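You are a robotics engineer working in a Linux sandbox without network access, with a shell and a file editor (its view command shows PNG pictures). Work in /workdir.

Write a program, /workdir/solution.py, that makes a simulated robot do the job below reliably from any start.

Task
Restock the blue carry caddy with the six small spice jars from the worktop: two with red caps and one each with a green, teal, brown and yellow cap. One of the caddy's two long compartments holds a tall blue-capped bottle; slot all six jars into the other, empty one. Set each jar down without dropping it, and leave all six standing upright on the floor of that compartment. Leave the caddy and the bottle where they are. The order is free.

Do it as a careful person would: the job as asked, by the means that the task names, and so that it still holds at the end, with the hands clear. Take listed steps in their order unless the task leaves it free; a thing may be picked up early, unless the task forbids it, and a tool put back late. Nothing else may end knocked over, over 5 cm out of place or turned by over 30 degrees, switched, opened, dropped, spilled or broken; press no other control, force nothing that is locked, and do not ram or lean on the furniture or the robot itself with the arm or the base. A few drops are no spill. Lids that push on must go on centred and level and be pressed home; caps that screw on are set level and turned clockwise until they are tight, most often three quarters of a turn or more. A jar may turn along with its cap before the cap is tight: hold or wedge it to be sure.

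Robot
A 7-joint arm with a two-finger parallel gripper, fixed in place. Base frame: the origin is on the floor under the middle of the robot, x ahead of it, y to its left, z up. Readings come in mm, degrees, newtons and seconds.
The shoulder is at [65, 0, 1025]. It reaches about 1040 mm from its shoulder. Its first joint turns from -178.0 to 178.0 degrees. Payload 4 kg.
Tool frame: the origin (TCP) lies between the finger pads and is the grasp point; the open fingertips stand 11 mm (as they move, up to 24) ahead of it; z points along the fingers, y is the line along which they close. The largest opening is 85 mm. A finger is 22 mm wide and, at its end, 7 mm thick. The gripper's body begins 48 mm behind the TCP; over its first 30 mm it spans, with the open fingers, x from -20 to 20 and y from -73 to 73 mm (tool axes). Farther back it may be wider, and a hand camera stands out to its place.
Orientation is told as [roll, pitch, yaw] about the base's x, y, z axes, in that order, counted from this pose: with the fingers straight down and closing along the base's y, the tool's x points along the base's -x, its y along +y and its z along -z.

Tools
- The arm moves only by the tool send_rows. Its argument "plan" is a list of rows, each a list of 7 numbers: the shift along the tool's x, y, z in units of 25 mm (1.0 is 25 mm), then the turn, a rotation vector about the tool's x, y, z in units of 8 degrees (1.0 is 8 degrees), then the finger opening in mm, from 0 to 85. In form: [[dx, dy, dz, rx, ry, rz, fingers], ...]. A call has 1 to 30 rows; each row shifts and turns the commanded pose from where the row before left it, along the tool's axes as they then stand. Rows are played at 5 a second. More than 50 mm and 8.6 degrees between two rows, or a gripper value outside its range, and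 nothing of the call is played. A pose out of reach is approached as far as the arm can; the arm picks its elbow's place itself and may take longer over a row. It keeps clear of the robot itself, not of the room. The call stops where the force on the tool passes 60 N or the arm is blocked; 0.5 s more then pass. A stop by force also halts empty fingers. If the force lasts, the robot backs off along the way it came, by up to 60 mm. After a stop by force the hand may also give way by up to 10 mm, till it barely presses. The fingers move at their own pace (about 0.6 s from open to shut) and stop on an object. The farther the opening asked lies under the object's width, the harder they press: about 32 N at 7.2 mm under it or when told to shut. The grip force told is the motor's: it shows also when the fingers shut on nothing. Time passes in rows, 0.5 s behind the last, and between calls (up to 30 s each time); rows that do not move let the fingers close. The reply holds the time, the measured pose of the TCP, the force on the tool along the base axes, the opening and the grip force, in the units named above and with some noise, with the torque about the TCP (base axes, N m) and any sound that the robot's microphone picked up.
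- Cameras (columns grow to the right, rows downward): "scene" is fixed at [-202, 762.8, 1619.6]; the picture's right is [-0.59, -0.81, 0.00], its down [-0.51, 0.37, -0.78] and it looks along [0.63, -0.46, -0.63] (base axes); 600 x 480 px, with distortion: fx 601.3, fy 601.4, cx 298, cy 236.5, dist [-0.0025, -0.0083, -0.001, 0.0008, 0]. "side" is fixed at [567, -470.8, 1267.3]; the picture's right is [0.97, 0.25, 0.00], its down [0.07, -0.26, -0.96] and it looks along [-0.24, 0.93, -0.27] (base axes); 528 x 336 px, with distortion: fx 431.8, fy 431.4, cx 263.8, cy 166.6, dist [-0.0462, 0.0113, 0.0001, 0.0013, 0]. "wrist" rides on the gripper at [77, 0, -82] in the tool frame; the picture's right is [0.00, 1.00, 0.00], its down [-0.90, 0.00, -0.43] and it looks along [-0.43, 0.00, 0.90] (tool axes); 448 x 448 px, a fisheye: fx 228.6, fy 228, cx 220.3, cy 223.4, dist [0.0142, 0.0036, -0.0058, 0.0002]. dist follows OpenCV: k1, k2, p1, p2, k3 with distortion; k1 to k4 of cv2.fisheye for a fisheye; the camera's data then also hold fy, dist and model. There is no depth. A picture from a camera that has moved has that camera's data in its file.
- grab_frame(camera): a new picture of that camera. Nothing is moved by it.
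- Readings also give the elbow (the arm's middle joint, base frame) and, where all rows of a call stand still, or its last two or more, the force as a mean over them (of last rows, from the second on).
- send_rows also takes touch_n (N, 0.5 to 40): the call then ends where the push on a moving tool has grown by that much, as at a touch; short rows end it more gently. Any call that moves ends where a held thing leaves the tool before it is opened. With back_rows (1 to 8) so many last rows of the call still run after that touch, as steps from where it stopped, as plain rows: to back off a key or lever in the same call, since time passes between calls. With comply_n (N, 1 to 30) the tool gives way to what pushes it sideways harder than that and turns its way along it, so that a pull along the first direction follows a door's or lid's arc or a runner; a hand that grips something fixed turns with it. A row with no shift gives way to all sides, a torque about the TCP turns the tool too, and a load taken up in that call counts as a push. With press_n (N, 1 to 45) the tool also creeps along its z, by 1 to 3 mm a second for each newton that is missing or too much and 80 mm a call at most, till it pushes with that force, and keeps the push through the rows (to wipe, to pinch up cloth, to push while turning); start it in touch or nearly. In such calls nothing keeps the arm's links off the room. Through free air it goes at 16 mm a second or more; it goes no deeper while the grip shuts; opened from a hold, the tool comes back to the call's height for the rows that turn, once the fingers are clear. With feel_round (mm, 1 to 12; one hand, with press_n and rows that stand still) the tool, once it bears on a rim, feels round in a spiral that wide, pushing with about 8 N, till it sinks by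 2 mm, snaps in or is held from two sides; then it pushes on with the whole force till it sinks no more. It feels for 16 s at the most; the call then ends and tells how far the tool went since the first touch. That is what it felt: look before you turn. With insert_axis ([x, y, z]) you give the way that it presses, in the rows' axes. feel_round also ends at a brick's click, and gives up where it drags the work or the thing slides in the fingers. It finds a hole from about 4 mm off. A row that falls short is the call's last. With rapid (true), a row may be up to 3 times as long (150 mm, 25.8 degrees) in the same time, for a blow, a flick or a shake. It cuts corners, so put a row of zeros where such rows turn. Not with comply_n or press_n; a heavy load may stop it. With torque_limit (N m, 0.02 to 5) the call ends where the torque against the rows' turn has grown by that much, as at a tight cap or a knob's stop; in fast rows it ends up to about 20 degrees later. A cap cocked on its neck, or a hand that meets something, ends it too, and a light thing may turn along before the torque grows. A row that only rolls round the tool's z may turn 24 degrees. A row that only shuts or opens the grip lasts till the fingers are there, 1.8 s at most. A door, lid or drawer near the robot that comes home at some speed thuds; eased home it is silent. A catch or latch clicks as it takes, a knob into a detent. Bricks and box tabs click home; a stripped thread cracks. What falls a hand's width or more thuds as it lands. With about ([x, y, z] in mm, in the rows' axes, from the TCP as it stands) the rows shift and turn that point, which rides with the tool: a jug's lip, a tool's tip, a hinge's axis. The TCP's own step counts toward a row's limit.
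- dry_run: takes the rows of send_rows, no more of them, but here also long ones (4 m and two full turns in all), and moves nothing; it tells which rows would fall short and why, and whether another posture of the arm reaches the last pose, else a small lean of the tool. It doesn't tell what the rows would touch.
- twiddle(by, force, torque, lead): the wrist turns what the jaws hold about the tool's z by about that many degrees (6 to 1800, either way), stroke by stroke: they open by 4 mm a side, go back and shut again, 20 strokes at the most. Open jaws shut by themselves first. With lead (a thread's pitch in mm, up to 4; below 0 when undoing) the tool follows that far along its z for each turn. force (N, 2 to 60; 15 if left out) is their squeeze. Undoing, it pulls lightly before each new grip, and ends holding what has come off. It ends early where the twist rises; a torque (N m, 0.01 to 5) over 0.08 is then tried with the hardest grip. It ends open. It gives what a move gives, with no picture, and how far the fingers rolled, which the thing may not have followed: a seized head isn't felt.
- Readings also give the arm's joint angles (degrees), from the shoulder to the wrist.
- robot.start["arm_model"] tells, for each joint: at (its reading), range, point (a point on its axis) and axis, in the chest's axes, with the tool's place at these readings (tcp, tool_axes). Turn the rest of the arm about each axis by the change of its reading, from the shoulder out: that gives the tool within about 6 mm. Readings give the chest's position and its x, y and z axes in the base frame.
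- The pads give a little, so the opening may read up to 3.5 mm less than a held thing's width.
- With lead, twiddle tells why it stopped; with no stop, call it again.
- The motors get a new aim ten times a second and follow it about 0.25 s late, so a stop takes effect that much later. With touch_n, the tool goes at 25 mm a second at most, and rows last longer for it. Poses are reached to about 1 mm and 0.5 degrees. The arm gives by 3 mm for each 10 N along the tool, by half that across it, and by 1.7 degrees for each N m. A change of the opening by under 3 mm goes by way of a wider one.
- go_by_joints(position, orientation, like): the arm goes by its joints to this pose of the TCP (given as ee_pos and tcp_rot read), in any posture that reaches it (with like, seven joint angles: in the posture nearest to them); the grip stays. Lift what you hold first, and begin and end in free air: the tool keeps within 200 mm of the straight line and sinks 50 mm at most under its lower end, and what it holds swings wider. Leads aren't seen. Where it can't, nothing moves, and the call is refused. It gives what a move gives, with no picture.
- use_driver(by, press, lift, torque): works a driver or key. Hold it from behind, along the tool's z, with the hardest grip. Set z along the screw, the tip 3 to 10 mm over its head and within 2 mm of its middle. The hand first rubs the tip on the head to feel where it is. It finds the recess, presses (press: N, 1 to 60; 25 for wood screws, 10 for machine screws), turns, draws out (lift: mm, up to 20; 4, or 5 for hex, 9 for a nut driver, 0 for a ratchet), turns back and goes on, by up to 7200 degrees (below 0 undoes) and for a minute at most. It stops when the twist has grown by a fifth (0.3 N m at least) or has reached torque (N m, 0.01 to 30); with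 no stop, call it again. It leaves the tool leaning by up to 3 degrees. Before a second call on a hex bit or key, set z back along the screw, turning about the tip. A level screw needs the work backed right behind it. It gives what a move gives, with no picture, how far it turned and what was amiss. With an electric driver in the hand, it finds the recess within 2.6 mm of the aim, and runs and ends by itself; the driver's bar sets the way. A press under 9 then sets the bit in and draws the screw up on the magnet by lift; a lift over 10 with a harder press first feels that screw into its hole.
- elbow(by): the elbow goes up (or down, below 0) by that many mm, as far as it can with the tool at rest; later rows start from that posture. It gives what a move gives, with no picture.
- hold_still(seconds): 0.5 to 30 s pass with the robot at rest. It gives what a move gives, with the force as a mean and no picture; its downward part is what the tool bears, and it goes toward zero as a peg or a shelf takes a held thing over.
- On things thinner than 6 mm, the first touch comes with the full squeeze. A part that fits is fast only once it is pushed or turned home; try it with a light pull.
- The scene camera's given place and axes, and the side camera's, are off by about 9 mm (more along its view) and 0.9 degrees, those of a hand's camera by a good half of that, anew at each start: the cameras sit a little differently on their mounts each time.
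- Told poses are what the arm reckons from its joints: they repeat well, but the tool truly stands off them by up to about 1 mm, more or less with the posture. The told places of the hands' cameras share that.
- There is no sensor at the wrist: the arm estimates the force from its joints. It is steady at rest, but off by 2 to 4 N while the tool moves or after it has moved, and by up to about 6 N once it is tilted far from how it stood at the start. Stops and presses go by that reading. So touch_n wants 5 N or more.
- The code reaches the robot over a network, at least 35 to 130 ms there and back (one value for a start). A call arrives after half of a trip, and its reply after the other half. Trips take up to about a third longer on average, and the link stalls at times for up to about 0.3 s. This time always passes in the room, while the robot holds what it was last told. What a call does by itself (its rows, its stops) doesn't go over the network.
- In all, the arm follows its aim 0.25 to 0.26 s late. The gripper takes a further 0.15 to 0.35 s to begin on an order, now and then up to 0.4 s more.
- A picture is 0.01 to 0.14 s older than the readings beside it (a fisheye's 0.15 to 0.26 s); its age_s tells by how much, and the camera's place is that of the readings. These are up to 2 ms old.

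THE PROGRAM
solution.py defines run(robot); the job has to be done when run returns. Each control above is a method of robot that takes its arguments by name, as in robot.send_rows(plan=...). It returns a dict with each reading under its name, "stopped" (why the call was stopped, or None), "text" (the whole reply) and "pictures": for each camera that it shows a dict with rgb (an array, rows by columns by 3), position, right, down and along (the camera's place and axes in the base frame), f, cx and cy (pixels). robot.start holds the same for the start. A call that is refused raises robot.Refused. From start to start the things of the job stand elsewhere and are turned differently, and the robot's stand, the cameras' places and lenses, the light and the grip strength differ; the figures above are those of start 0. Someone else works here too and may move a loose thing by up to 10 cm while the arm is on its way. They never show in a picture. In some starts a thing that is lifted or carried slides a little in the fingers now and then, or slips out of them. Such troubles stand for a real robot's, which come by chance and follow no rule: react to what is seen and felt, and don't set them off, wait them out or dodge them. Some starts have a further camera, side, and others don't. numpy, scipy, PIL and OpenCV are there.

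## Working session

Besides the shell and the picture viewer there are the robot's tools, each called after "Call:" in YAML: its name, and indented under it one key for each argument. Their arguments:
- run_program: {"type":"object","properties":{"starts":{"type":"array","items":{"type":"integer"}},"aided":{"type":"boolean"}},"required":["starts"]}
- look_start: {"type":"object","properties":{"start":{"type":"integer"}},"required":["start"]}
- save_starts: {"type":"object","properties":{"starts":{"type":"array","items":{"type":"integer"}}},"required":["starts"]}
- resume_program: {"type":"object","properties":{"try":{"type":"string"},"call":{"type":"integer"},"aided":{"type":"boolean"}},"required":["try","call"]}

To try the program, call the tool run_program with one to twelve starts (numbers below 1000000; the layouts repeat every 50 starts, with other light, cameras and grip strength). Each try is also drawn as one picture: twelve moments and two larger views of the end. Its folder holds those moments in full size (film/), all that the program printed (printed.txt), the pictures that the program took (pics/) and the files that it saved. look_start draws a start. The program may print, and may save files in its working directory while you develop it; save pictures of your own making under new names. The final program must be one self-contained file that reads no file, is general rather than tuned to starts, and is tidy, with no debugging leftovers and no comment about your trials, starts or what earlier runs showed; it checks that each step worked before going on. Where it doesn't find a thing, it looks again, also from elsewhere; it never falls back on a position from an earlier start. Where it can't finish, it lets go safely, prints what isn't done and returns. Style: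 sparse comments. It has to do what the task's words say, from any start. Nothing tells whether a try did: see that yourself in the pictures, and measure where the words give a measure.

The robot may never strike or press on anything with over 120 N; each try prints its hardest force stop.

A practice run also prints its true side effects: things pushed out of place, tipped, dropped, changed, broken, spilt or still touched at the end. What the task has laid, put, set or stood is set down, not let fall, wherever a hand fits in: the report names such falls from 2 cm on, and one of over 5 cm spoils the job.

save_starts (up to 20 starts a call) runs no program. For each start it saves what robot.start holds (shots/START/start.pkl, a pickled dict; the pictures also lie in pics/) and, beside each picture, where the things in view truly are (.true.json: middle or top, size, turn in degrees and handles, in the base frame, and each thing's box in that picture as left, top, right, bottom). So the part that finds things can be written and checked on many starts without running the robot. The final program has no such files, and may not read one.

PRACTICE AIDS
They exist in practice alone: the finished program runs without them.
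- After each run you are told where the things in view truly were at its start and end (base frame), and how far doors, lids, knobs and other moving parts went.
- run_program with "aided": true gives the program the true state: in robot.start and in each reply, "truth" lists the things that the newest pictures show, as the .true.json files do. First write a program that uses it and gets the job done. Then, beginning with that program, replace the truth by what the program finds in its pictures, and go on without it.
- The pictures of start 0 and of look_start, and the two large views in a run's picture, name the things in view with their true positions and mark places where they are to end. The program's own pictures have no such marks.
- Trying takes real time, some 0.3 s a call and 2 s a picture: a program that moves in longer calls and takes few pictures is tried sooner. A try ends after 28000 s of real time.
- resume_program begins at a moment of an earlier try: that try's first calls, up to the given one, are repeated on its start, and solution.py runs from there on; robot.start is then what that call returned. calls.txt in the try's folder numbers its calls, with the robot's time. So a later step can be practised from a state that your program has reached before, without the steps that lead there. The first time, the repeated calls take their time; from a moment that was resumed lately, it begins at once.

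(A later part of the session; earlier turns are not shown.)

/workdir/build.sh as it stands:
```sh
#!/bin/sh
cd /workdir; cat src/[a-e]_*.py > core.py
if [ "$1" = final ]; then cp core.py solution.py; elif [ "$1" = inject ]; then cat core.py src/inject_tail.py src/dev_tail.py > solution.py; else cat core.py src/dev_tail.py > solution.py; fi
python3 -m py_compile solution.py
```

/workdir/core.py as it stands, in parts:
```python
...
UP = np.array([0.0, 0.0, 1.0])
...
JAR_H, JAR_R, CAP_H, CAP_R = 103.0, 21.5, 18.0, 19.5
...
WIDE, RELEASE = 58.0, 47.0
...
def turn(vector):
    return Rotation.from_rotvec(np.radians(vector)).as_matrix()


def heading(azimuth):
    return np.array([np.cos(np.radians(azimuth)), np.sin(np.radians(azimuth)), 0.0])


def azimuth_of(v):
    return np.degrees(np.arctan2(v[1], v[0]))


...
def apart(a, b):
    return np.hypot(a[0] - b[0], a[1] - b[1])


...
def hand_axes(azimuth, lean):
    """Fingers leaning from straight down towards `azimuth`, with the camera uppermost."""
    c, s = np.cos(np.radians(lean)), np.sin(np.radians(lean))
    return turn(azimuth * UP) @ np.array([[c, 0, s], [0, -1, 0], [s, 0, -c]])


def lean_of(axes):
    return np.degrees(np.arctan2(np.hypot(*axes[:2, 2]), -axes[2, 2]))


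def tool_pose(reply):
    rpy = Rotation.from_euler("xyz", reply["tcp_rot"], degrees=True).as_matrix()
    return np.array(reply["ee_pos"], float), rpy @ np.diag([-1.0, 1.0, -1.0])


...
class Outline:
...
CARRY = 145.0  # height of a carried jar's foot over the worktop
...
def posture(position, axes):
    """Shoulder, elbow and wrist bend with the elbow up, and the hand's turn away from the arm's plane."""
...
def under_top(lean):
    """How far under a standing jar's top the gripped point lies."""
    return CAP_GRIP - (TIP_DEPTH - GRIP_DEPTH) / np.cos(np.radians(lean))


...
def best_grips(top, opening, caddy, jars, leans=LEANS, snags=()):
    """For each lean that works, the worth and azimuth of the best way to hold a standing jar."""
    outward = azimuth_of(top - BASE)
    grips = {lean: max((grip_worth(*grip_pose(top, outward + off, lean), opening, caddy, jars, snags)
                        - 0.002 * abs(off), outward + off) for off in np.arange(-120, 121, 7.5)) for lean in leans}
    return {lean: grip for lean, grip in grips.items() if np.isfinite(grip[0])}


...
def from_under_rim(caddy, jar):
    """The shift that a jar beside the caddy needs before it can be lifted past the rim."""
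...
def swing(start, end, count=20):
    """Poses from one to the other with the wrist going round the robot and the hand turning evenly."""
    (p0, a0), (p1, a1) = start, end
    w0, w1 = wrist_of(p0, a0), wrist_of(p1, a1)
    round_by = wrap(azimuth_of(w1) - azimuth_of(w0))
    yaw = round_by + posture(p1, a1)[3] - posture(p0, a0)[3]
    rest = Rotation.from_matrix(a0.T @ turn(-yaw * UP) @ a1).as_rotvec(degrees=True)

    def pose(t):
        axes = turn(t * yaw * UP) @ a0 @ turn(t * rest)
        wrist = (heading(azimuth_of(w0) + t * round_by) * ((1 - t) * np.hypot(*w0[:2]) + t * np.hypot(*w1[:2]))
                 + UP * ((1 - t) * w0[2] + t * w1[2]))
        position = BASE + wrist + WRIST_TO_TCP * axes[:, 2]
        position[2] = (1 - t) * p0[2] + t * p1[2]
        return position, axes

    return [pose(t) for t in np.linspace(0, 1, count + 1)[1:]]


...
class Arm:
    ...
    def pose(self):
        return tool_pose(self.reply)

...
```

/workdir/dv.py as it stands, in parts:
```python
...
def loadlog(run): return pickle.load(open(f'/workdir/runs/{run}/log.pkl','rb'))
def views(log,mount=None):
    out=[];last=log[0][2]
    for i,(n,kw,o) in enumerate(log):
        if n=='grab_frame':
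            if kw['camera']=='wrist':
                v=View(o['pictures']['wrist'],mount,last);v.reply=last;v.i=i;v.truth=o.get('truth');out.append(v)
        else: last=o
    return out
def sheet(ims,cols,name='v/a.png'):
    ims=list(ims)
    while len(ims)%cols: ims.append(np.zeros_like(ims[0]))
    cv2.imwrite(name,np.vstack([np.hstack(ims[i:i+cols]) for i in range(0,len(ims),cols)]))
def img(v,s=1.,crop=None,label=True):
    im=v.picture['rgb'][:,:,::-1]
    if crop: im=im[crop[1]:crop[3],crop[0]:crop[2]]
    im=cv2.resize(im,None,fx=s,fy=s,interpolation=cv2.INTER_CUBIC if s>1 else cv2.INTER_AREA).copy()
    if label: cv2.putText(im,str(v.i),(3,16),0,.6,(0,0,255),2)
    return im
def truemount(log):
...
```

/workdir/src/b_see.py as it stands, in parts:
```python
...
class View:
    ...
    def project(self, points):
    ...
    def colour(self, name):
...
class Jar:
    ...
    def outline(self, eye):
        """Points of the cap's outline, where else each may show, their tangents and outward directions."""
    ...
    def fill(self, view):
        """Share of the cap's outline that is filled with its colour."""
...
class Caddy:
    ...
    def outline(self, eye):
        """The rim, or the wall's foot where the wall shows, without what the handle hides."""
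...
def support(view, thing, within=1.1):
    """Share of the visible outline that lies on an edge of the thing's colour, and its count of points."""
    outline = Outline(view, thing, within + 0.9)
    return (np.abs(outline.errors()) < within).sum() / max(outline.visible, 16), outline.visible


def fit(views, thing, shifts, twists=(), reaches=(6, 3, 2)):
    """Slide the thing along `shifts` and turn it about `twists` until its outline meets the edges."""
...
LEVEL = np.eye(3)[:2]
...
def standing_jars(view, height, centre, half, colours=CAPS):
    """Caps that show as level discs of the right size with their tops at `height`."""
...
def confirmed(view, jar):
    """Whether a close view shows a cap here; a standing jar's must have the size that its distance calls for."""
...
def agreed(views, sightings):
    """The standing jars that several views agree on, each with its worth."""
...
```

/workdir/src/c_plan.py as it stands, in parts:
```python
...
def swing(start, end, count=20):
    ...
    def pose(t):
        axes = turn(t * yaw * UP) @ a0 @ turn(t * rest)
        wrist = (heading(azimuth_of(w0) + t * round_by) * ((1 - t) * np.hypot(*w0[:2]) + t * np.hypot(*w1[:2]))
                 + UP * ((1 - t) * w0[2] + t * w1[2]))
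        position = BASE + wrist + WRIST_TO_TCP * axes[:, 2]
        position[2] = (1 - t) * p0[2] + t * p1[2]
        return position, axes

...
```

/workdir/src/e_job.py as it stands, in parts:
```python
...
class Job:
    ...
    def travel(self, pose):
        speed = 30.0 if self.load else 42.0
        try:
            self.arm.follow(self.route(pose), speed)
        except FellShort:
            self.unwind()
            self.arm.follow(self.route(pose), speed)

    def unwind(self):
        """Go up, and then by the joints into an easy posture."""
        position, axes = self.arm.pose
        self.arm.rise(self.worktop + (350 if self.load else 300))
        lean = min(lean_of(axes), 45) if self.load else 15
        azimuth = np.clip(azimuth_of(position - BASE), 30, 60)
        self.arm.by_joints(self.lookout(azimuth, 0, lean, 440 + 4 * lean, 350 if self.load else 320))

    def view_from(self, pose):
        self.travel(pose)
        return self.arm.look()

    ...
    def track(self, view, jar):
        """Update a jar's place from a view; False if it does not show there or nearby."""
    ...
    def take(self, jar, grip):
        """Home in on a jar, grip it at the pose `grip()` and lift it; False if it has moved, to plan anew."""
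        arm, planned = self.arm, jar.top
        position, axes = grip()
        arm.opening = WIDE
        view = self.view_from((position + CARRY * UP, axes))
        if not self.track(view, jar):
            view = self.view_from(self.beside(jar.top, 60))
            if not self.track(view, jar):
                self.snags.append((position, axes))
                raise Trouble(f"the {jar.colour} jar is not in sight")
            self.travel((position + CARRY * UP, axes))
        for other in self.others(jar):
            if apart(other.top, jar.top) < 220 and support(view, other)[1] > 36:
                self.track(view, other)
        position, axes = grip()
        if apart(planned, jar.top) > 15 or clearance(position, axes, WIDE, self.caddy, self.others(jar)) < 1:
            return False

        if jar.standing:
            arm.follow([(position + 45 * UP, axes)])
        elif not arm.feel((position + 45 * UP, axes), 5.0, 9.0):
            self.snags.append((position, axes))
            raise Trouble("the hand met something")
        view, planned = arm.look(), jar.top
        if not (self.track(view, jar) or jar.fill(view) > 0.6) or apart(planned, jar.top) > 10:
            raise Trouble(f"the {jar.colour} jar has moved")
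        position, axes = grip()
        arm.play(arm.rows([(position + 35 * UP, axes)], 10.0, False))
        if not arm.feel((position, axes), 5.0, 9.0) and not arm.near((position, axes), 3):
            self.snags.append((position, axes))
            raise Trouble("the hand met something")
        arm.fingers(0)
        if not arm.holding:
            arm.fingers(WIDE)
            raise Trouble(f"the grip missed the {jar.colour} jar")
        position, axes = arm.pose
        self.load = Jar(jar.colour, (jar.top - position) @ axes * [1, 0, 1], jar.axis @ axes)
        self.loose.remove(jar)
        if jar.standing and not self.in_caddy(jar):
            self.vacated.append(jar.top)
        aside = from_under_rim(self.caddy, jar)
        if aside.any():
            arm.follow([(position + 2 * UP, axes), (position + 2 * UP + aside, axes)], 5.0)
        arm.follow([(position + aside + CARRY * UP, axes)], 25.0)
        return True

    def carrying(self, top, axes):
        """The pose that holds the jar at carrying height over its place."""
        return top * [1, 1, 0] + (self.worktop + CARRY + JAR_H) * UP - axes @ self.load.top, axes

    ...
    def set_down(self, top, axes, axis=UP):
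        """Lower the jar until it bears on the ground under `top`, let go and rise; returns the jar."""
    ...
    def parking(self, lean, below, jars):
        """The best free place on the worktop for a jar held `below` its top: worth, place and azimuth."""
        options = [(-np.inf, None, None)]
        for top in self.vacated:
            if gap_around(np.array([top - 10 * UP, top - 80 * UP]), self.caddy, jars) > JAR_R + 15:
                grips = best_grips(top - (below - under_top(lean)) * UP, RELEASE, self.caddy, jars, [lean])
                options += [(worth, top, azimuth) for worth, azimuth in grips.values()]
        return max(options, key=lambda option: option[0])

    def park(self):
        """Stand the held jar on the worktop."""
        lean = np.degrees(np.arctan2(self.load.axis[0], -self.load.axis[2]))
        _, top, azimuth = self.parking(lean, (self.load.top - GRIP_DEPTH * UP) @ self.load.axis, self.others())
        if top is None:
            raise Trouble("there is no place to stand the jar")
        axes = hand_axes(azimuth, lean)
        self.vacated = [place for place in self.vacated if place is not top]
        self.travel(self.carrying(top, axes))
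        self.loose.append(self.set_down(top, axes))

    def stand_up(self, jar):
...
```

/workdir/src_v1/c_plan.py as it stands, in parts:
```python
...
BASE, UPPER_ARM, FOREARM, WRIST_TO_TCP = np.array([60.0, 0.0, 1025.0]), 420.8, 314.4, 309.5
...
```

View /workdir/runs/026_start211/film.png

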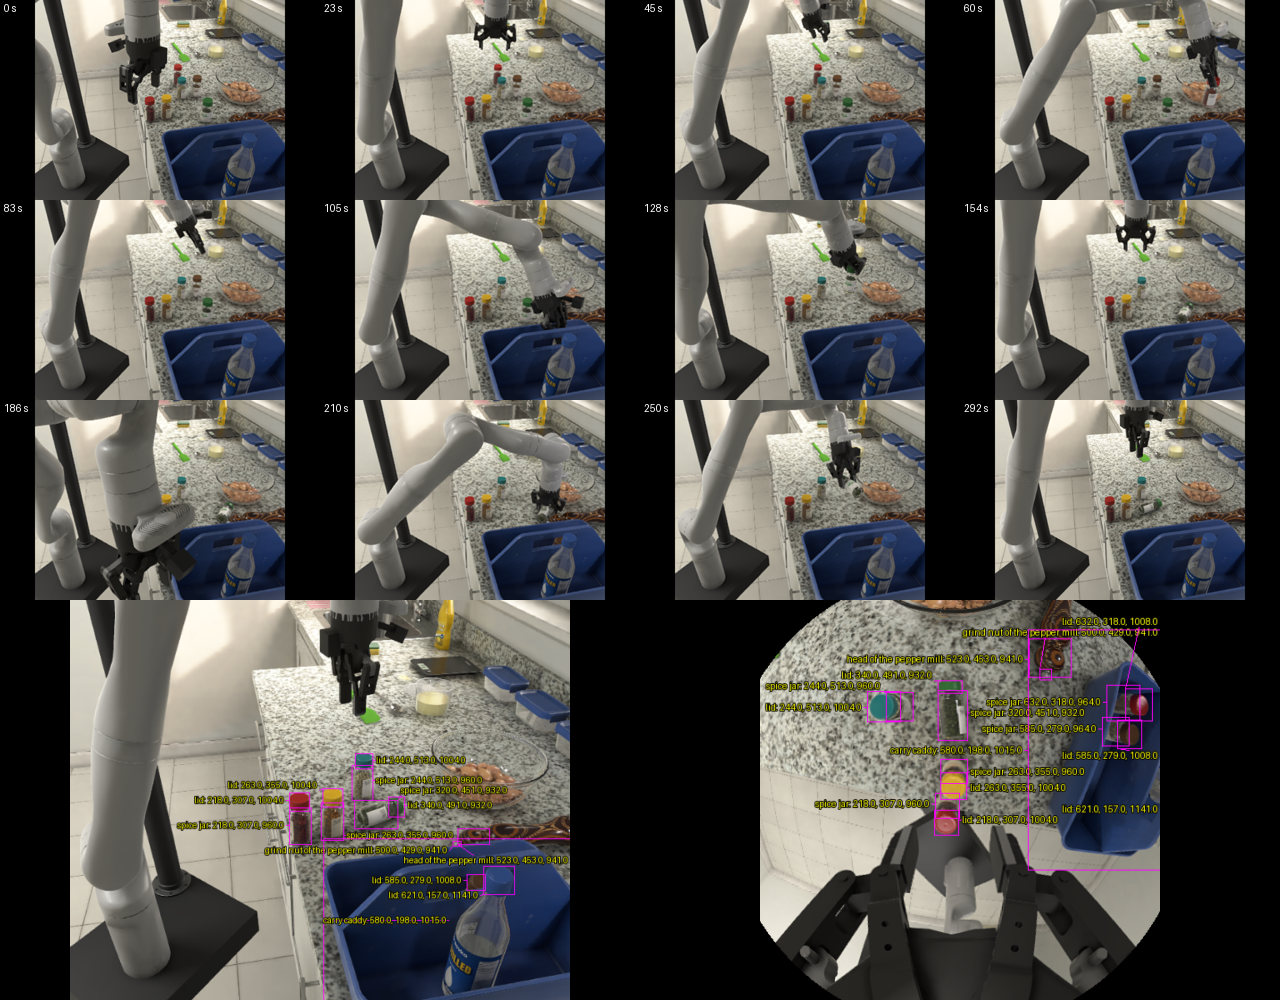

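```bash
cd /workdir && cat > t61.py <<'EOF'
from dv import *
log=loadlog('026_start281')
m,js,c=truemount(log)
V=views(log,m)
ims=[]
for i in (234,236,239):
    v=[v for v in V if v.i>=i][0]
    jar=Jar('red',np.array([567,578,931.4]),heading(77))
    print(i,'initial',support(v,jar),jar.fill(v))
    for reaches in ((12,6,3,2),(6,3,2),(3,2)):
        f=fit([v],jar,LEVEL,UP,reaches)
        print(i,reaches,f.top.round(1),round(azimuth_of(f.axis)),round(f.support,2),round(f.fill(v),2),confirmed(v,f))
    im=img(v,1.0)
    for p in v.project(jar.outline(v.eye)[0]):
        cv2.circle(im,(int(p[0]+.5),int(p[1]+.5)),0,(0,255,0),-1)
    ims.append(im)
for i in (234,236,239):
    v=[v for v in V if v.i>=i][0]
    mk=(v.colour('red')*200+v.free*50).astype(np.uint8)
    ims.append(cv2.cvtColor(mk,cv2.COLOR_GRAY2BGR))
sheet(ims,3)
EOF
python3 t61.py
```

```text
234 initial (np.float64(0.2037037037037037), 54) 0.1867723
234 (12, 6, 3, 2) [560.7 577.8 931.4] 125 0.39 0.24 False
234 (6, 3, 2) [565.4 580.6 931.4] 86 0.3 0.24 False
234 (3, 2) [569.9 576.1 931.4] 75 0.24 0.15 False
236 initial (np.float64(0.9444444444444444), 54) 0.99904776
236 (12, 6, 3, 2) [568.  577.  931.4] 76 0.96 1.0 True
236 (6, 3, 2) [568.  577.  931.4] 76 0.96 1.0 True
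236 (3, 2) [568.  577.  931.4] 76 0.96 1.0 True
239 initial (np.float64(0.24074074074074073), 54) 0.100127235
239 (12, 6, 3, 2) [565.4 580.9 931.4] 88 0.29 0.1 False
239 (6, 3, 2) [565.4 580.9 931.4] 88 0.29 0.1 False
239 (3, 2) [568.2 576.9 931.4] 74 0.26 0.12 False
```

View /workdir/v/a.png

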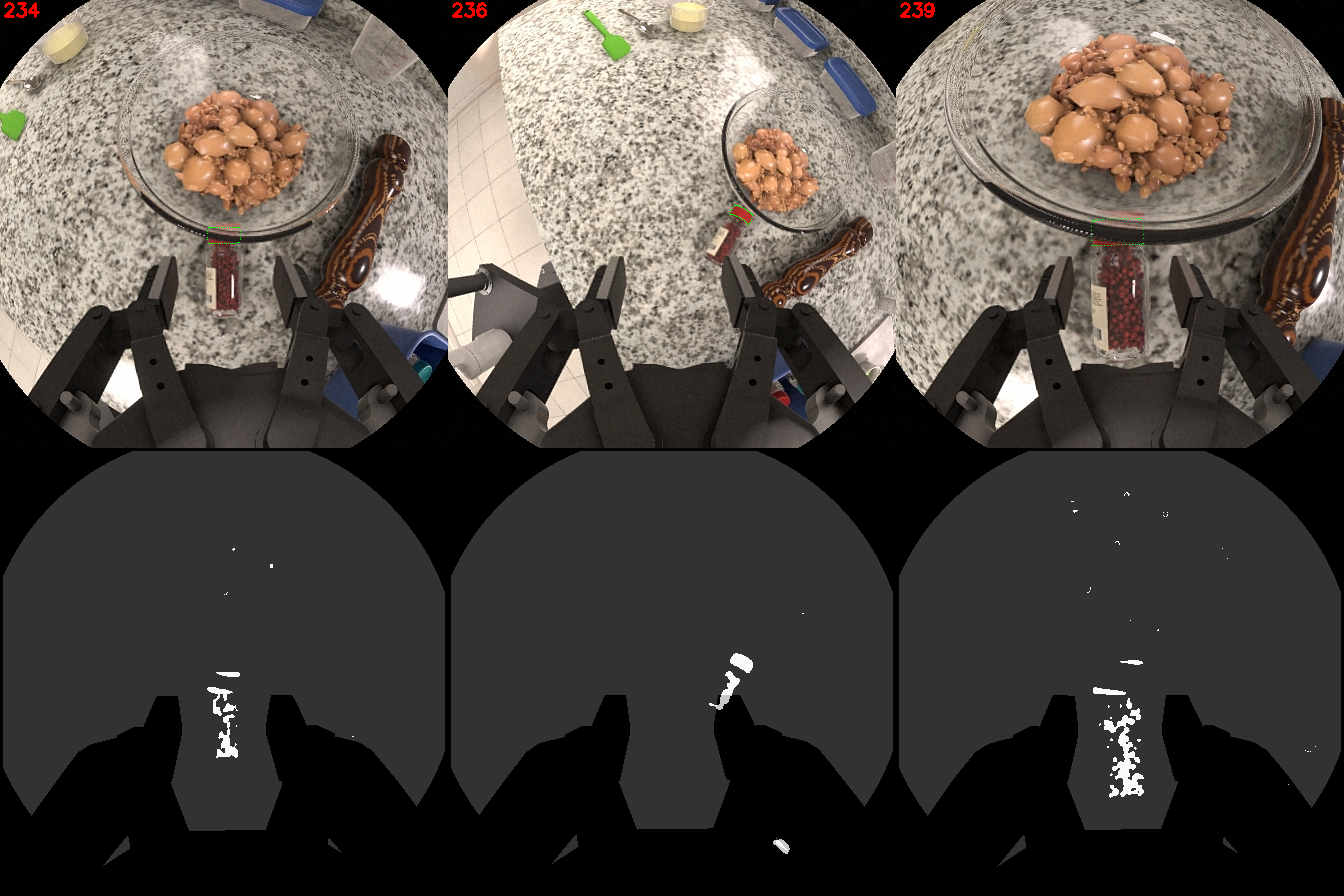

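```bash
cd /workdir && cp core.py core_026.py && python3 - <<'EOF'
def sub(p, old, new):
    s=open(p).read(); assert s.count(old)==1, (p, old); open(p,'w').write(s.replace(old,new))
sub('src/c_plan.py','''    """Poses from one to the other with the wrist going round the robot and the hand turning evenly."""''',
 '''    """Poses with the wrist going round the robot; the hand tilts evenly, or late or early to spare the wrist."""''')
sub('src/c_plan.py','''    def pose(t):
        axes = turn(t * yaw * UP) @ a0 @ turn(t * rest)
''','''    def pose(t, tilted):
        axes = turn(t * yaw * UP) @ a0 @ turn(tilted * rest)
''')
sub('src/c_plan.py','''    return [pose(t) for t in np.linspace(0, 1, count + 1)[1:]]
''','''    shares = np.linspace(0, 1, count + 1)[1:]
    paths = [list(map(pose, shares, tilts)) for tilts in (shares, shares**4, 1 - (1 - shares)**4)]
    return min(paths, key=lambda path: max(115, *(posture(*step)[2] for step in path)))
''')
sub('src/e_job.py','''        lean = min(lean_of(axes), 45) if self.load else 15
''','''        lean = np.clip(lean_of(axes), 15, 45) if self.load else 15
''')
sub('src/e_job.py','''        view = self.view_from((position + CARRY * UP, axes))
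        if not self.track(view, jar):
''','''        view = self.view_from((position + CARRY * UP, axes))
        hidden = not self.track(view, jar)
        if hidden:
''')
sub('src/e_job.py','''        if not (self.track(view, jar) or jar.fill(view) > 0.6) or apart(planned, jar.top) > 10:
''','''        if not (self.track(view, jar) or hidden or jar.fill(view) > 0.6) or apart(planned, jar.top) > 10:
''')
sub('src/e_job.py','''        aside = from_under_rim(self.caddy, jar)
        if aside.any():
''','''        aside = from_under_rim(self.caddy, jar)
        if hidden and not jar.standing and not aside.any():  # something overhangs its cap
            aside = -CAP_H * jar.axis
        if aside.any():
''')
sub('src/e_job.py','''                grips = best_grips(top - (below - under_top(lean)) * UP, RELEASE, self.caddy, jars, [lean])
''','''                held = top - (below - under_top(lean)) * UP
                grips = best_grips(held, RELEASE, self.caddy, jars, [lean], self.snags)
''')
sub('src/e_job.py','''        self.vacated = [place for place in self.vacated if place is not top]
        self.travel(self.carrying(top, axes))
        self.loose.append(self.set_down(top, axes))
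''','''        self.snags.append((top, axes))  # until it has worked
        self.travel(self.carrying(top, axes))
        self.loose.append(self.set_down(top, axes))
        self.snags.pop()
''')
EOF
./build.sh inject && cat > t62.py <<'EOF'
from dv import *
import core_026 as old
log=loadlog('026_start211')
start=tool_pose(log[119][2])
for az,lean in ((190,-60),(175,-45),(200,-35)):
    end=(np.array([150,640,1120.]),hand_axes(az,lean))
    print(np.round(posture(*end)), 'old',round(max(posture(*s)[2] for s in old.swing(start,end))),'new',round(max(posture(*s)[2] for s in swing(start,end))), round(min(posture(*s)[1] for s in swing(start,end))))
# are ordinary swings unchanged?
n=d=0
for run in ('026_start270','025_start102','025_start134'):
    log=loadlog(run); P=[tool_pose(o) for nme,k,o in log if nme=='send_rows']
    for a,b in zip(P,P[1:]):
        n+=1; d+=not np.allclose([x[1] for x in swing(a,b)],[x[1] for x in old.swing(a,b)])
print(n,d)
EOF
python3 t62.py
```

```text
[47. 50. 92. 84.] old 125 new 118 21
[ 65.   0. 118.  74.] old 141 new 129 0
[ 40.  45.  87. 102.] old 112 new 112 40
272 0
```

```bash
cd /workdir && python3 - <<'EOF'
def sub(p, old, new):
    s=open(p).read(); assert s.count(old)==1, (p, old); open(p,'w').write(s.replace(old,new))
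sub('src/c_plan.py','''        wrist = (heading(azimuth_of(w0) + t * round_by) * ((1 - t) * np.hypot(*w0[:2]) + t * np.hypot(*w1[:2]))
                 + UP * ((1 - t) * w0[2] + t * w1[2]))
        position = BASE + wrist + WRIST_TO_TCP * axes[:, 2]
''','''        radius = (1 - tilted) * np.hypot(*w0[:2]) + tilted * np.hypot(*w1[:2])
        position = BASE + radius * heading(azimuth_of(w0) + t * round_by) + WRIST_TO_TCP * axes[:, 2]
''')
EOF
./build.sh inject && python3 t62.py
```

```text
[47. 50. 92. 84.] old 125 new 113 34
[ 65.   0. 118.  74.] old 141 new 130 0
[ 40.  45.  87. 102.] old 112 new 112 40
272 0
```

Call:
run_program:
  starts: [211,281,305,318,327,333]
  aided: true

```text
start 211: the program ran to its end; ended at 282 s after 136 calls; force stops 0; side effects: none; picture: runs/027_start211/film.png
truly, at the start (base frame, mm): spice jar middle [218.0, 307.0, 960.0], turned -132.0 degrees; caddy top [538.0, 240.0, 914.0], turned 45.0 degrees; spice jar middle [408.0, 427.0, 960.0], turned -3.0 degrees; spice jar middle [244.0, 513.0, 960.0], turned 160.0 degrees; spice jar middle [293.0, 565.0, 960.0], turned 25.0 degrees; spice jar middle [264.0, 356.0, 960.0], turned 162.0 degrees; spice jar middle [168.0, 608.0, 960.0], turned -159.0 degrees; lid middle [621.0, 157.0, 1141.0], turned -45.0 degrees; lid middle [218.0, 307.0, 1004.0], turned -132.0 degrees; vinegar bottle middle [621.0, 157.0, 1030.0], turned -45.0 degrees; carry caddy middle [580.0, 198.0, 1015.0], turned 45.0 degrees; lid middle [264.0, 356.0, 1004.0], turned 162.0 degrees; lid middle [408.0, 427.0, 1004.0], turned -3.0 degrees
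truly, at the end (base frame, mm): spice jar middle [437.0, 165.0, 964.0], turned -178.0 degrees; spice jar middle [553.0, 224.0, 964.0], turned -119.0 degrees; spice jar middle [493.0, 163.0, 964.0], turned 13.0 degrees; spice jar middle [585.0, 279.0, 964.0], turned -22.0 degrees; spice jar middle [489.0, 219.0, 964.0], turned -164.0 degrees; spice jar middle [633.0, 319.0, 964.0], turned 105.0 degrees; lid middle [621.0, 157.0, 1141.0], turned -45.0 degrees; lid middle [553.0, 224.0, 1008.0], turned -119.0 degrees; lid middle [493.0, 163.0, 1008.0], turned 13.0 degrees; lid middle [489.0, 219.0, 1008.0], turned -164.0 degrees; vinegar bottle middle [621.0, 157.0, 1030.0], turned -45.0 degrees; lid middle [585.0, 279.0, 1008.0], turned -22.0 degrees; lid middle [437.0, 165.0, 1008.0], turned -178.0 degrees; carry caddy middle [580.0, 198.0, 1015.0], turned 45.0 degrees; lid middle [633.0, 319.0, 1008.0], turned 105.0 degrees; grind nut of the pepper mill middle [500.0, 429.0, 941.0], turned to 135.0 degrees (shut 0.0, open 270.0)
truly, parts that move: grind nut of the pepper mill turns from 0 (shut) to 270 (open) degrees: 135 at the start, 135 to 135 on the way, 135 at the end; head of the pepper mill turns from 0 (shut) to 360 (open) degrees: -0 at the start, -0 to -0 on the way, -0 at the end; base unit drawer slides from 0 (shut) to 475 (open) mm: 0 at the start, 0 to 0 on the way, 0 at the end; second top base unit drawer slides from 0 (shut) to 475 (open) mm: 0 at the start, 0 to 0 on the way, 0 at the end
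  survey @ 18 -0.8 placed 0 [] 6
INJECT {1: 'caddy', 5: 'slide', 6: 'drop_swing'}
  injected slide 10.0
  survey @ 137 -0.8 placed 6 [] 0
All six jars stand in the caddy.

start 281: the program ran to its end; ended at 408 s after 199 calls; force stops 0; side effects: none; picture: runs/027_start281/film.png
truly, at the start (base frame, mm): spice jar middle [485.0, 484.0, 960.0], turned -162.0 degrees; caddy top [680.0, 239.0, 914.0], turned 45.0 degrees; spice jar middle [570.0, 338.0, 960.0], turned -47.0 degrees; spice jar middle [305.0, 625.0, 960.0], turned -49.0 degrees; spice jar middle [429.0, 322.0, 960.0], turned -127.0 degrees; spice jar middle [231.0, 598.0, 960.0], turned -106.0 degrees; spice jar middle [431.0, 532.0, 960.0], turned -26.0 degrees; lid middle [231.0, 598.0, 1004.0], turned -106.0 degrees; lid middle [305.0, 625.0, 1004.0], turned -49.0 degrees; lid middle [429.0, 322.0, 1004.0], turned -127.0 degrees; lid middle [431.0, 532.0, 1004.0], turned -26.0 degrees
truly, at the end (base frame, mm): spice jar middle [695.0, 225.0, 964.0], turned 117.0 degrees; caddy top [680.0, 239.0, 914.0], turned 45.0 degrees; spice jar middle [632.0, 217.0, 964.0], turned -112.0 degrees; spice jar middle [773.0, 318.0, 964.0], turned -79.0 degrees; spice jar middle [577.0, 163.0, 964.0], turned -151.0 degrees; spice jar middle [633.0, 163.0, 964.0], turned 144.0 degrees; spice jar middle [727.0, 279.0, 964.0], turned -21.0 degrees; lid middle [763.0, 157.0, 1141.0], turned -45.0 degrees; lid middle [633.0, 163.0, 1008.0], turned 144.0 degrees; lid middle [632.0, 217.0, 1008.0], turned -112.0 degrees; lid middle [577.0, 163.0, 1008.0], turned -151.0 degrees; lid middle [695.0, 225.0, 1008.0], turned 117.0 degrees; vinegar bottle middle [763.0, 157.0, 1030.0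], turned -45.0 degrees; lid middle [727.0, 279.0, 1008.0], turned -21.0 degrees; carry caddy middle [721.0, 198.0, 1015.0], turned 45.0 degrees; lid middle [773.0, 318.0, 1008.0], turned -79.0 degrees
truly, parts that move: grind nut of the pepper mill turns from 0 (shut) to 270 (open) degrees: 135 at the start, 135 to 135 on the way, 135 at the end; head of the pepper mill turns from 0 (shut) to 360 (open) degrees: -0 at the start, -0 to -0 on the way, -0 at the end; base unit drawer slides from 0 (shut) to 475 (open) mm: 0 at the start, 0 to 0 on the way, 0 at the end
  survey @ 19 -0.4 placed 0 [] 6
INJECT {0: 'caddy', 2: 'topple', 3: 'drop_swing'}
the yellow jar has slipped out; looking again
  survey @ 124 -0.4 placed 3 [('yellow', [476, 463, 931], -42)] 3
  survey @ 200 -0.4 placed 6 [] 0
All six jars stand in the caddy.

start 305: the program ran to its end; ended at 489 s after 215 calls; force stops 0; side effects: none; picture: runs/027_start305/film.png
truly, at the start (base frame, mm): spice jar middle [411.0, 273.0, 960.0], turned 165.0 degrees; caddy top [574.0, 275.0, 914.0], turned 45.0 degrees; spice jar middle [450.0, 359.0, 960.0], turned -109.0 degrees; spice jar middle [280.0, 622.0, 960.0], turned 129.0 degrees; spice jar middle [307.0, 498.0, 960.0], turned -10.0 degrees; spice jar middle [46.0, 556.0, 960.0], turned -88.0 degrees; spice jar middle [182.0, 563.0, 960.0], turned 85.0 degrees; lid middle [307.0, 498.0, 1004.0], turned -10.0 degrees; lid middle [411.0, 273.0, 1004.0], turned 165.0 degrees; lid middle [182.0, 563.0, 1004.0], turned 85.0 degrees; lid middle [450.0, 359.0, 1004.0], turned -109.0 degrees; lid middle [46.0, 556.0, 1004.0], turned -88.0 degrees; lid middle [280.0, 622.0, 1004.0], turned 129.0 degrees; grind nut of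 the pepper mill middle [535.0, 465.0, 941.0], turned to 135.0 degrees (shut 0.0, open 270.0)
truly, at the end (base frame, mm): spice jar middle [473.0, 199.0, 964.0], turned -132.0 degrees; caddy top [574.0, 275.0, 914.0], turned 45.0 degrees; spice jar middle [524.0, 253.0, 964.0], turned -115.0 degrees; spice jar middle [668.0, 354.0, 964.0], turned 51.0 degrees; spice jar middle [524.0, 199.0, 964.0], turned 103.0 degrees; spice jar middle [589.0, 259.0, 964.0], turned 117.0 degrees; spice jar middle [621.0, 313.0, 964.0], turned 7.0 degrees; lid middle [656.0, 192.0, 1141.0], turned -45.0 degrees; lid middle [589.0, 259.0, 1008.0], turned 117.0 degrees; lid middle [524.0, 253.0, 1008.0], turned -115.0 degrees; lid middle [524.0, 199.0, 1008.0], turned 103.0 degrees; vinegar bottle middle [656.0, 192.0, 1030.0], turned -45.0 degrees; lid middle [621.0, 313.0, 1008.0], turned 7.0 degrees; lid middle [473.0, 199.0, 1008.0], turned -132.0 degrees; carry caddy middle [615.0, 234.0, 1015.0], turned 45.0 degrees; lid middle [668.0, 354.0, 1008.0], turned 51.0 degrees
truly, parts that move: grind nut of the pepper mill turns from 0 (shut) to 270 (open) degrees: 135 at the start, 135 to 135 on the way, 135 at the end; head of the pepper mill turns from 0 (shut) to 360 (open) degrees: -0 at the start, -0 to -0 on the way, -0 at the end; base unit drawer slides from 0 (shut) to 475 (open) mm: 0 at the start, 0 to 0 on the way, 0 at the end
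  survey @ 19 0.3 placed 0 [] 6
INJECT {2: 'caddy', 3: 'drop_lift', 6: 'slide'}
the brown jar has slipped out; looking again
  survey @ 129 0.3 placed 3 [('brown', [296, 621, 932], 94)] 3
  injected slide 8.5
  survey @ 216 0.3 placed 6 [] 0
All six jars stand in the caddy.

start 318: the program ran to its end; ended at 444 s after 219 calls; force stops 0; side effects: none; picture: runs/027_start318/film.png
truly, at the start (base frame, mm): spice jar middle [514.0, 312.0, 960.0], turned 47.0 degrees; spice jar middle [409.0, 226.0, 960.0], turned 143.0 degrees; spice jar middle [432.0, 302.0, 960.0], turned -64.0 degrees; spice jar middle [340.0, 258.0, 960.0], turned 131.0 degrees; spice jar middle [314.0, 579.0, 960.0], turned -26.0 degrees; spice jar middle [165.0, 549.0, 960.0], turned 17.0 degrees; lid middle [165.0, 549.0, 1004.0], turned 17.0 degrees; lid middle [340.0, 258.0, 1004.0], turned 131.0 degrees; lid middle [314.0, 579.0, 1004.0], turned -26.0 degrees; lid middle [432.0, 302.0, 1004.0], turned -64.0 degrees; lid middle [409.0, 226.0, 1004.0], turned 143.0 degrees; lid middle [514.0, 312.0, 1004.0], turned 47.0 degrees
truly, at the end (base frame, mm): spice jar middle [625.0, 224.0, 964.0], turned 19.0 degrees; spice jar middle [562.0, 218.0, 964.0], turned -99.0 degrees; spice jar middle [563.0, 163.0, 964.0], turned 99.0 degrees; spice jar middle [509.0, 162.0, 964.0], turned -132.0 degrees; spice jar middle [703.0, 318.0, 964.0], turned -96.0 degrees; spice jar middle [656.0, 280.0, 964.0], turned -75.0 degrees; lid middle [692.0, 157.0, 1141.0], turned -45.0 degrees; lid middle [625.0, 224.0, 1008.0], turned 19.0 degrees; lid middle [563.0, 163.0, 1008.0], turned 99.0 degrees; lid middle [562.0, 218.0, 1008.0], turned -99.0 degrees; vinegar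 bottle middle [692.0, 157.0, 1030.0], turned -45.0 degrees; lid middle [656.0, 280.0, 1008.0], turned -75.0 degrees; lid middle [509.0, 162.0, 1008.0], turned -132.0 degrees; carry caddy middle [650.0, 198.0, 1015.0], turned 45.0 degrees; lid middle [703.0, 318.0, 1008.0], turned -96.0 degrees; grind nut of the pepper mill middle [571.0, 430.0, 941.0], turned to 135.0 degrees (shut 0.0, open 270.0)
truly, parts that move: grind nut of the pepper mill turns from 0 (shut) to 270 (open) degrees: 135 at the start, 135 to 135 on the way, 135 at the end; head of the pepper mill turns from 0 (shut) to 360 (open) degrees: -0 at the start, -0 to -0 on the way, -0 at the end; base unit drawer slides from 0 (shut) to 475 (open) mm: 0 at the start, 0 to 0 on the way, 0 at the end
  survey @ 19 -0.3 placed 0 [] 6
INJECT {1: 'moved', 3: 'topple', 5: 'drop_lift'}
the teal jar is not in sight; looking again
  survey @ 74 -0.3 placed 2 [] 4
the teal jar has slipped out; looking again
  survey @ 135 -0.3 placed 3 [('teal', [536, 373, 931], 34)] 3
  survey @ 220 -0.3 placed 6 [] 0
All six jars stand in the caddy.

start 327: the program ran to its end; ended at 396 s after 173 calls; force stops 0; side effects: none; picture: runs/027_start327/film.png
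truly, at the start (base frame, mm): spice jar middle [281.0, 244.0, 960.0], turned 119.0 degrees; spice jar middle [288.0, 433.0, 960.0], turned -148.0 degrees; spice jar middle [397.0, 465.0, 960.0], turned 45.0 degrees; spice jar middle [141.0, 429.0, 960.0], turned 92.0 degrees; spice jar middle [317.0, 325.0, 960.0], turned 45.0 degrees; spice jar middle [143.0, 627.0, 960.0], turned -146.0 degrees; lid middle [141.0, 429.0, 1004.0], turned 92.0 degrees; lid middle [281.0, 244.0, 1004.0], turned 119.0 degrees; lid middle [317.0, 325.0, 1004.0], turned 45.0 degrees; lid middle [288.0, 433.0, 1004.0], turned -148.0 degrees; lid middle [397.0, 465.0, 1004.0], turned 45.0 degrees; lid middle [143.0, 627.0, 1004.0], turned -146.0 degrees; grind nut of the pepper mill middle [535.0, 394.0, 941.0], turned to 135.0 degrees (shut 0.0, open 270.0)
truly, at the end (base frame, mm): spice jar middle [526.0, 183.0, 964.0], turned -94.0 degrees; spice jar middle [589.0, 189.0, 964.0], turned 64.0 degrees; spice jar middle [621.0, 245.0, 964.0], turned -8.0 degrees; spice jar middle [475.0, 130.0, 964.0], turned 30.0 degrees; spice jar middle [527.0, 126.0, 964.0], turned -126.0 degrees; spice jar middle [668.0, 282.0, 964.0], turned 119.0 degrees; lid middle [657.0, 122.0, 1141.0], turned -45.0 degrees; lid middle [589.0, 189.0, 1008.0], turned 64.0 degrees; lid middle [526.0, 183.0, 1008.0], turned -94.0 degrees; lid middle [527.0, 126.0, 1008.0], turned -126.0 degrees; vinegar bottle middle [657.0, 122.0, 1030.0], turned -45.0 degrees; lid middle [621.0, 245.0, 1008.0], turned -8.0 degrees; lid middle [475.0, 130.0, 1008.0], turned 30.0 degrees; carry caddy middle [615.0, 163.0, 1015.0], turned 45.0 degrees; lid middle [668.0, 282.0, 1008.0], turned 119.0 degrees; grind nut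 of the pepper mill middle [535.0, 394.0, 941.0], turned to 135.0 degrees (shut 0.0, open 270.0)
truly, parts that move: grind nut of the pepper mill turns from 0 (shut) to 270 (open) degrees: 135 at the start, 135 to 135 on the way, 135 at the end; head of the pepper mill turns from 0 (shut) to 360 (open) degrees: -0 at the start, -0 to -0 on the way, -0 at the end; base unit drawer slides from 0 (shut) to 475 (open) mm: 0 at the start, 0 to 0 on the way, 0 at the end
  survey @ 43 -0.6 placed 0 [] 5
INJECT {0: 'slide', 2: 'moved', 6: 'caddy'}
  injected slide 8.8
  survey @ 149 -0.6 placed 5 [] 1
  survey @ 174 -0.6 placed 6 [] 0
All six jars stand in the caddy.

start 333: the program ran to its end; ended at 556 s after 254 calls; force stops 0; side effects: none; picture: runs/027_start333/film.png
truly, at the start (base frame, mm): spice jar middle [397.0, 393.0, 960.0], turned -15.0 degrees; caddy top [644.0, 204.0, 914.0], turned 45.0 degrees; spice jar middle [481.0, 427.0, 960.0], turned 157.0 degrees; spice jar middle [365.0, 521.0, 960.0], turned 102.0 degrees; spice jar middle [197.0, 429.0, 960.0], turned -97.0 degrees; spice jar middle [432.0, 284.0, 960.0], turned 116.0 degrees; spice jar middle [150.0, 624.0, 960.0], turned 146.0 degrees; lid middle [432.0, 284.0, 1004.0], turned 116.0 degrees; lid middle [397.0, 393.0, 1004.0], turned -15.0 degrees; lid middle [727.0, 122.0, 1141.0], turned -45.0 degrees; lid middle [481.0, 427.0, 1004.0], turned 157.0 degrees; carry caddy middle [686.0, 163.0, 1015.0], turned 45.0 degrees; lid middle [197.0, 429.0, 1004.0], turned -97.0 degrees; vinegar bottle middle [727.0, 122.0, 1030.0], turned -45.0 degrees
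truly, at the end (base frame, mm): spice jar middle [691.0, 243.0, 964.0], turned -104.0 degrees; spice jar middle [739.0, 284.0, 964.0], turned 104.0 degrees; spice jar middle [660.0, 191.0, 964.0], turned -14.0 degrees; spice jar middle [596.0, 182.0, 964.0], turned 67.0 degrees; spice jar middle [598.0, 128.0, 964.0], turned -28.0 degrees; spice jar middle [544.0, 129.0, 964.0], turned 16.0 degrees; lid middle [727.0, 122.0, 1141.0], turned -45.0 degrees; lid middle [660.0, 191.0, 1008.0], turned -14.0 degrees; lid middle [598.0, 128.0, 1008.0], turned -28.0 degrees; lid middle [596.0, 182.0, 1008.0], turned 67.0 degrees; vinegar bottle middle [727.0, 122.0, 1030.0], turned -45.0 degrees; lid middle [691.0, 243.0, 1008.0], turned -104.0 degrees; lid middle [544.0, 129.0, 1008.0], turned 16.0 degrees; carry caddy middle [686.0, 163.0, 1015.0], turned 45.0 degrees; lid middle [739.0, 284.0, 1008.0], turned 104.0 degrees; grind nut of the pepper mill middle [606.0, 394.0, 941.0], turned to 135.0 degrees (shut 0.0, open 270.0)
truly, parts that move: grind nut of the pepper mill turns from 0 (shut) to 270 (open) degrees: 135 at the start, 135 to 135 on the way, 135 at the end; head of the pepper mill turns from 0 (shut) to 360 (open) degrees: -0 at the start, -0 to -0 on the way, -0 at the end; base unit drawer slides from 0 (shut) to 475 (open) mm: 0 at the start, 0 to 0 on the way, 0 at the end; top base unit drawer slides from 0 (shut) to 475 (open) mm: 0 at the start, 0 to 0 on the way, 0 at the end; second top base unit drawer slides from 0 (shut) to 475 (open) mm: 0 at the start, 0 to 0 on the way, 0 at the end; second base unit drawer slides from 0 (shut) to 475 (open) mm: 0 at the start, 0 to 0 on the way, 0 at the end
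  survey @ 18 -0.2 placed 0 [] 6
INJECT {0: 'drop_lift', 1: 'moved', 5: 'topple'}
the red jar has slipped out; looking again
  survey @ 69 -0.2 placed 0 [('red', [45, 697, 931], 146)] 6
  survey @ 204 -0.2 placed 5 [('red', [46, 697, 931], 146)] 1
  survey @ 255 -0.2 placed 6 [] 0
All six jars stand in the caddy.
```

```bash
cd /workdir && cat > t63.py <<'EOF'
from dv import *
log=loadlog('027_start327')
V=[v for v in views(log) if v.i<43]
T=np.array([[281,244],[288,433],[397,465],[141,429],[317,325],[143,627]])
S=[]
for v in V:
    js=standing_jars(v,1013,v.eye,450); S+=js
    print(v.i,[(j.colour,int(np.argmin(np.linalg.norm(T-j.top[:2],axis=1))) if np.min(np.linalg.norm(T-j.top[:2],axis=1))<25 else j.top[:2].round().tolist(),round(j.support,2)) for j in js])
print(sorted({(j.colour,round(w,2),*j.top[:2].round()) for w,j in agreed(V,S)}))
sheet([img(v,0.8) for v in V[:12]],4)
EOF
python3 t63.py
```

```text
4 [('red', 0, np.float64(0.94)), ('red', 5, np.float64(0.75)), ('green', 1, np.float64(0.96)), ('teal', 2, np.float64(1.0)), ('yellow', 4, np.float64(0.98))]
6 [('red', [1052.0, 471.0], np.float64(0.88)), ('yellow', [989.0, 102.0], np.float64(0.56))]
8 [('red', [1059.0, 478.0], np.float64(0.88)), ('green', 1, np.float64(0.58)), ('teal', 2, np.float64(0.6)), ('brown', [569.0, 376.0], np.float64(0.69)), ('brown', [474.0, 558.0], np.float64(0.56)), ('yellow', 4, np.float64(0.77)), ('yellow', [990.0, 103.0], np.float64(0.58))]
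10 [('red', 0, np.float64(0.71)), ('red', 5, np.float64(0.77)), ('green', 1, np.float64(0.92)), ('teal', 2, np.float64(0.7)), ('brown', 3, np.float64(0.83)), ('brown', [667.0, 576.0], np.float64(0.67)), ('yellow', 4, np.float64(0.88))]
12 [('red', 5, np.float64(0.96)), ('green', 1, np.float64(0.77)), ('teal', 2, np.float64(0.77)), ('brown', 3, np.float64(0.88))]
14 [('green', 1, np.float64(0.7)), ('teal', 2, np.float64(0.67)), ('brown', [526.0, 398.0], np.float64(0.6)), ('brown', [680.0, 544.0], np.float64(0.6)), ('yellow', 4, np.float64(0.85))]
16 [('red', 0, np.float64(1.0)), ('green', 1, np.float64(0.83)), ('teal', 2, np.float64(0.73)), ('brown', [536.0, 407.0], np.float64(0.58))]
18 [('red', 0, np.float64(0.96)), ('red', 5, np.float64(0.65)), ('green', 1, np.float64(0.75)), ('teal', 2, np.float64(0.96)), ('brown', 3, np.float64(0.6)), ('yellow', 4, np.float64(0.9))]
20 [('red', 5, np.float64(0.96)), ('teal', 2, np.float64(0.92)), ('brown', 3, np.float64(0.83)), ('brown', [585.0, 516.0], np.float64(0.58)), ('brown', [493.0, 450.0], np.float64(0.6))]
22 [('green', [204.0, 738.0], np.float64(0.74)), ('teal', 2, np.float64(0.85)), ('brown', [538.0, 626.0], np.float64(0.58))]
24 [('brown', [473.0, 551.0], np.float64(0.65)), ('brown', [559.0, 367.0], np.float64(0.65)), ('yellow', 4, np.float64(1.0))]
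26 []
28 [('red', 5, np.float64(0.85)), ('red', 0, np.float64(0.77)), ('green', 1, np.float64(0.94)), ('teal', 2, np.float64(0.81)), ('brown', [493.0, 451.0], np.float64(0.56)), ('brown', [645.0, 575.0], np.float64(0.58)), ('yellow', 4, np.float64(1.0))]
30 [('red', 5, np.float64(1.0))]
32 [('red', 0, np.float64(0.77)), ('red', 5, np.float64(0.69)), ('green', 1, np.float64(0.81)), ('teal', 2, np.float64(0.71)), ('brown', 3, np.float64(0.77)), ('brown', [393.0, 609.0], np.float64(0.63)), ('brown', [496.0, 424.0], np.float64(0.88)), ('yellow', 4, np.float64(1.0))]
34 [('red', 5, np.float64(0.67)), ('red', 0, np.float64(0.56)), ('brown', 3, np.float64(0.73)), ('brown', [414.0, 654.0], np.float64(0.65)), ('yellow', 4, np.float64(0.85))]
36 [('teal', 2, np.float64(0.6)), ('brown', [549.0, 612.0], np.float64(0.65)), ('yellow', [968.0, 141.0], np.float64(0.73))]
38 [('green', 1, np.float64(0.62)), ('teal', 2, np.float64(0.79)), ('brown', [547.0, 427.0], np.float64(0.65)), ('brown', [541.0, 629.0], np.float64(0.69)), ('yellow', 4, np.float64(0.92))]
40 [('red', [1035.0, 494.0], np.float64(0.83)), ('brown', [571.0, 576.0], np.float64(0.59)), ('brown', [558.0, 408.0], np.float64(0.56))]
42 [('green', 1, np.float64(0.62)), ('teal', 2, np.float64(0.75)), ('brown', [550.0, 422.0], np.float64(0.71)), ('yellow', 4, np.float64(0.92))]
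[('brown', np.float64(0.01), np.float64(493.0), np.float64(450.0)), ('brown', np.float64(0.01), np.float64(531.0), np.float64(403.0)), ('brown', np.float64(0.02), np.float64(474.0), np.float64(555.0)), ('brown', np.float64(0.02), np.float64(656.0), np.float64(576.0)), ('brown', np.float64(0.03), np.float64(543.0), np.float64(409.0)), ('brown', np.float64(0.03), np.float64(552.0), np.float64(419.0)), ('brown', np.float64(0.03), np.float64(564.0), np.float64(371.0)), ('brown', np.float64(0.04), np.float64(542.0), np.float64(622.0)), ('brown', np.float64(0.04), np.float64(548.0), np.float64(416.0)), ('brown', np.float64(0.18), np.float64(146.0), np.float64(433.0)), ('green', np.float64(0.21), np.float64(295.0), np.float64(433.0)), ('green', np.float64(0.24), np.float64(292.0), np.float64(434.0)), ('green', np.float64(0.25), np.float64(293.0), np.float64(433.0)), ('green', np.float64(0.27), np.float64(293.0), np.float64(433.0)), ('red', np.float64(0.23), np.float64(147.0), np.float64(623.0)), ('red', np.float64(0.25), np.float64(147.0), np.float64(623.0)), ('red', np.float64(0.25), np.float64(1056.0), np.float64(474.0)), ('red', np.float64(0.32), np.float64(280.0), np.float64(253.0)), ('teal', np.float64(0.21), np.float64(401.0), np.float64(464.0)), ('teal', np.float64(0.27), np.float64(398.0), np.float64(465.0)), ('teal', np.float64(0.28), np.float64(399.0), np.float64(464.0)), ('teal', np.float64(0.29), np.float64(398.0), np.float64(465.0)), ('yellow', np.float64(0.07), np.float64(989.0), np.float64(103.0)), ('yellow', np.float64(0.37), np.float64(322.0), np.float64(329.0)), ('yellow', np.float64(0.38), np.float64(318.0), np.float64(331.0)), ('yellow', np.float64(0.41), np.float64(320.0), np.float64(330.0)), ('yellow', np.float64(0.42), np.float64(321.0), np.float64(329.0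)), ('yellow', np.float64(0.43), np.float64(319.0), np.float64(330.0))]
```

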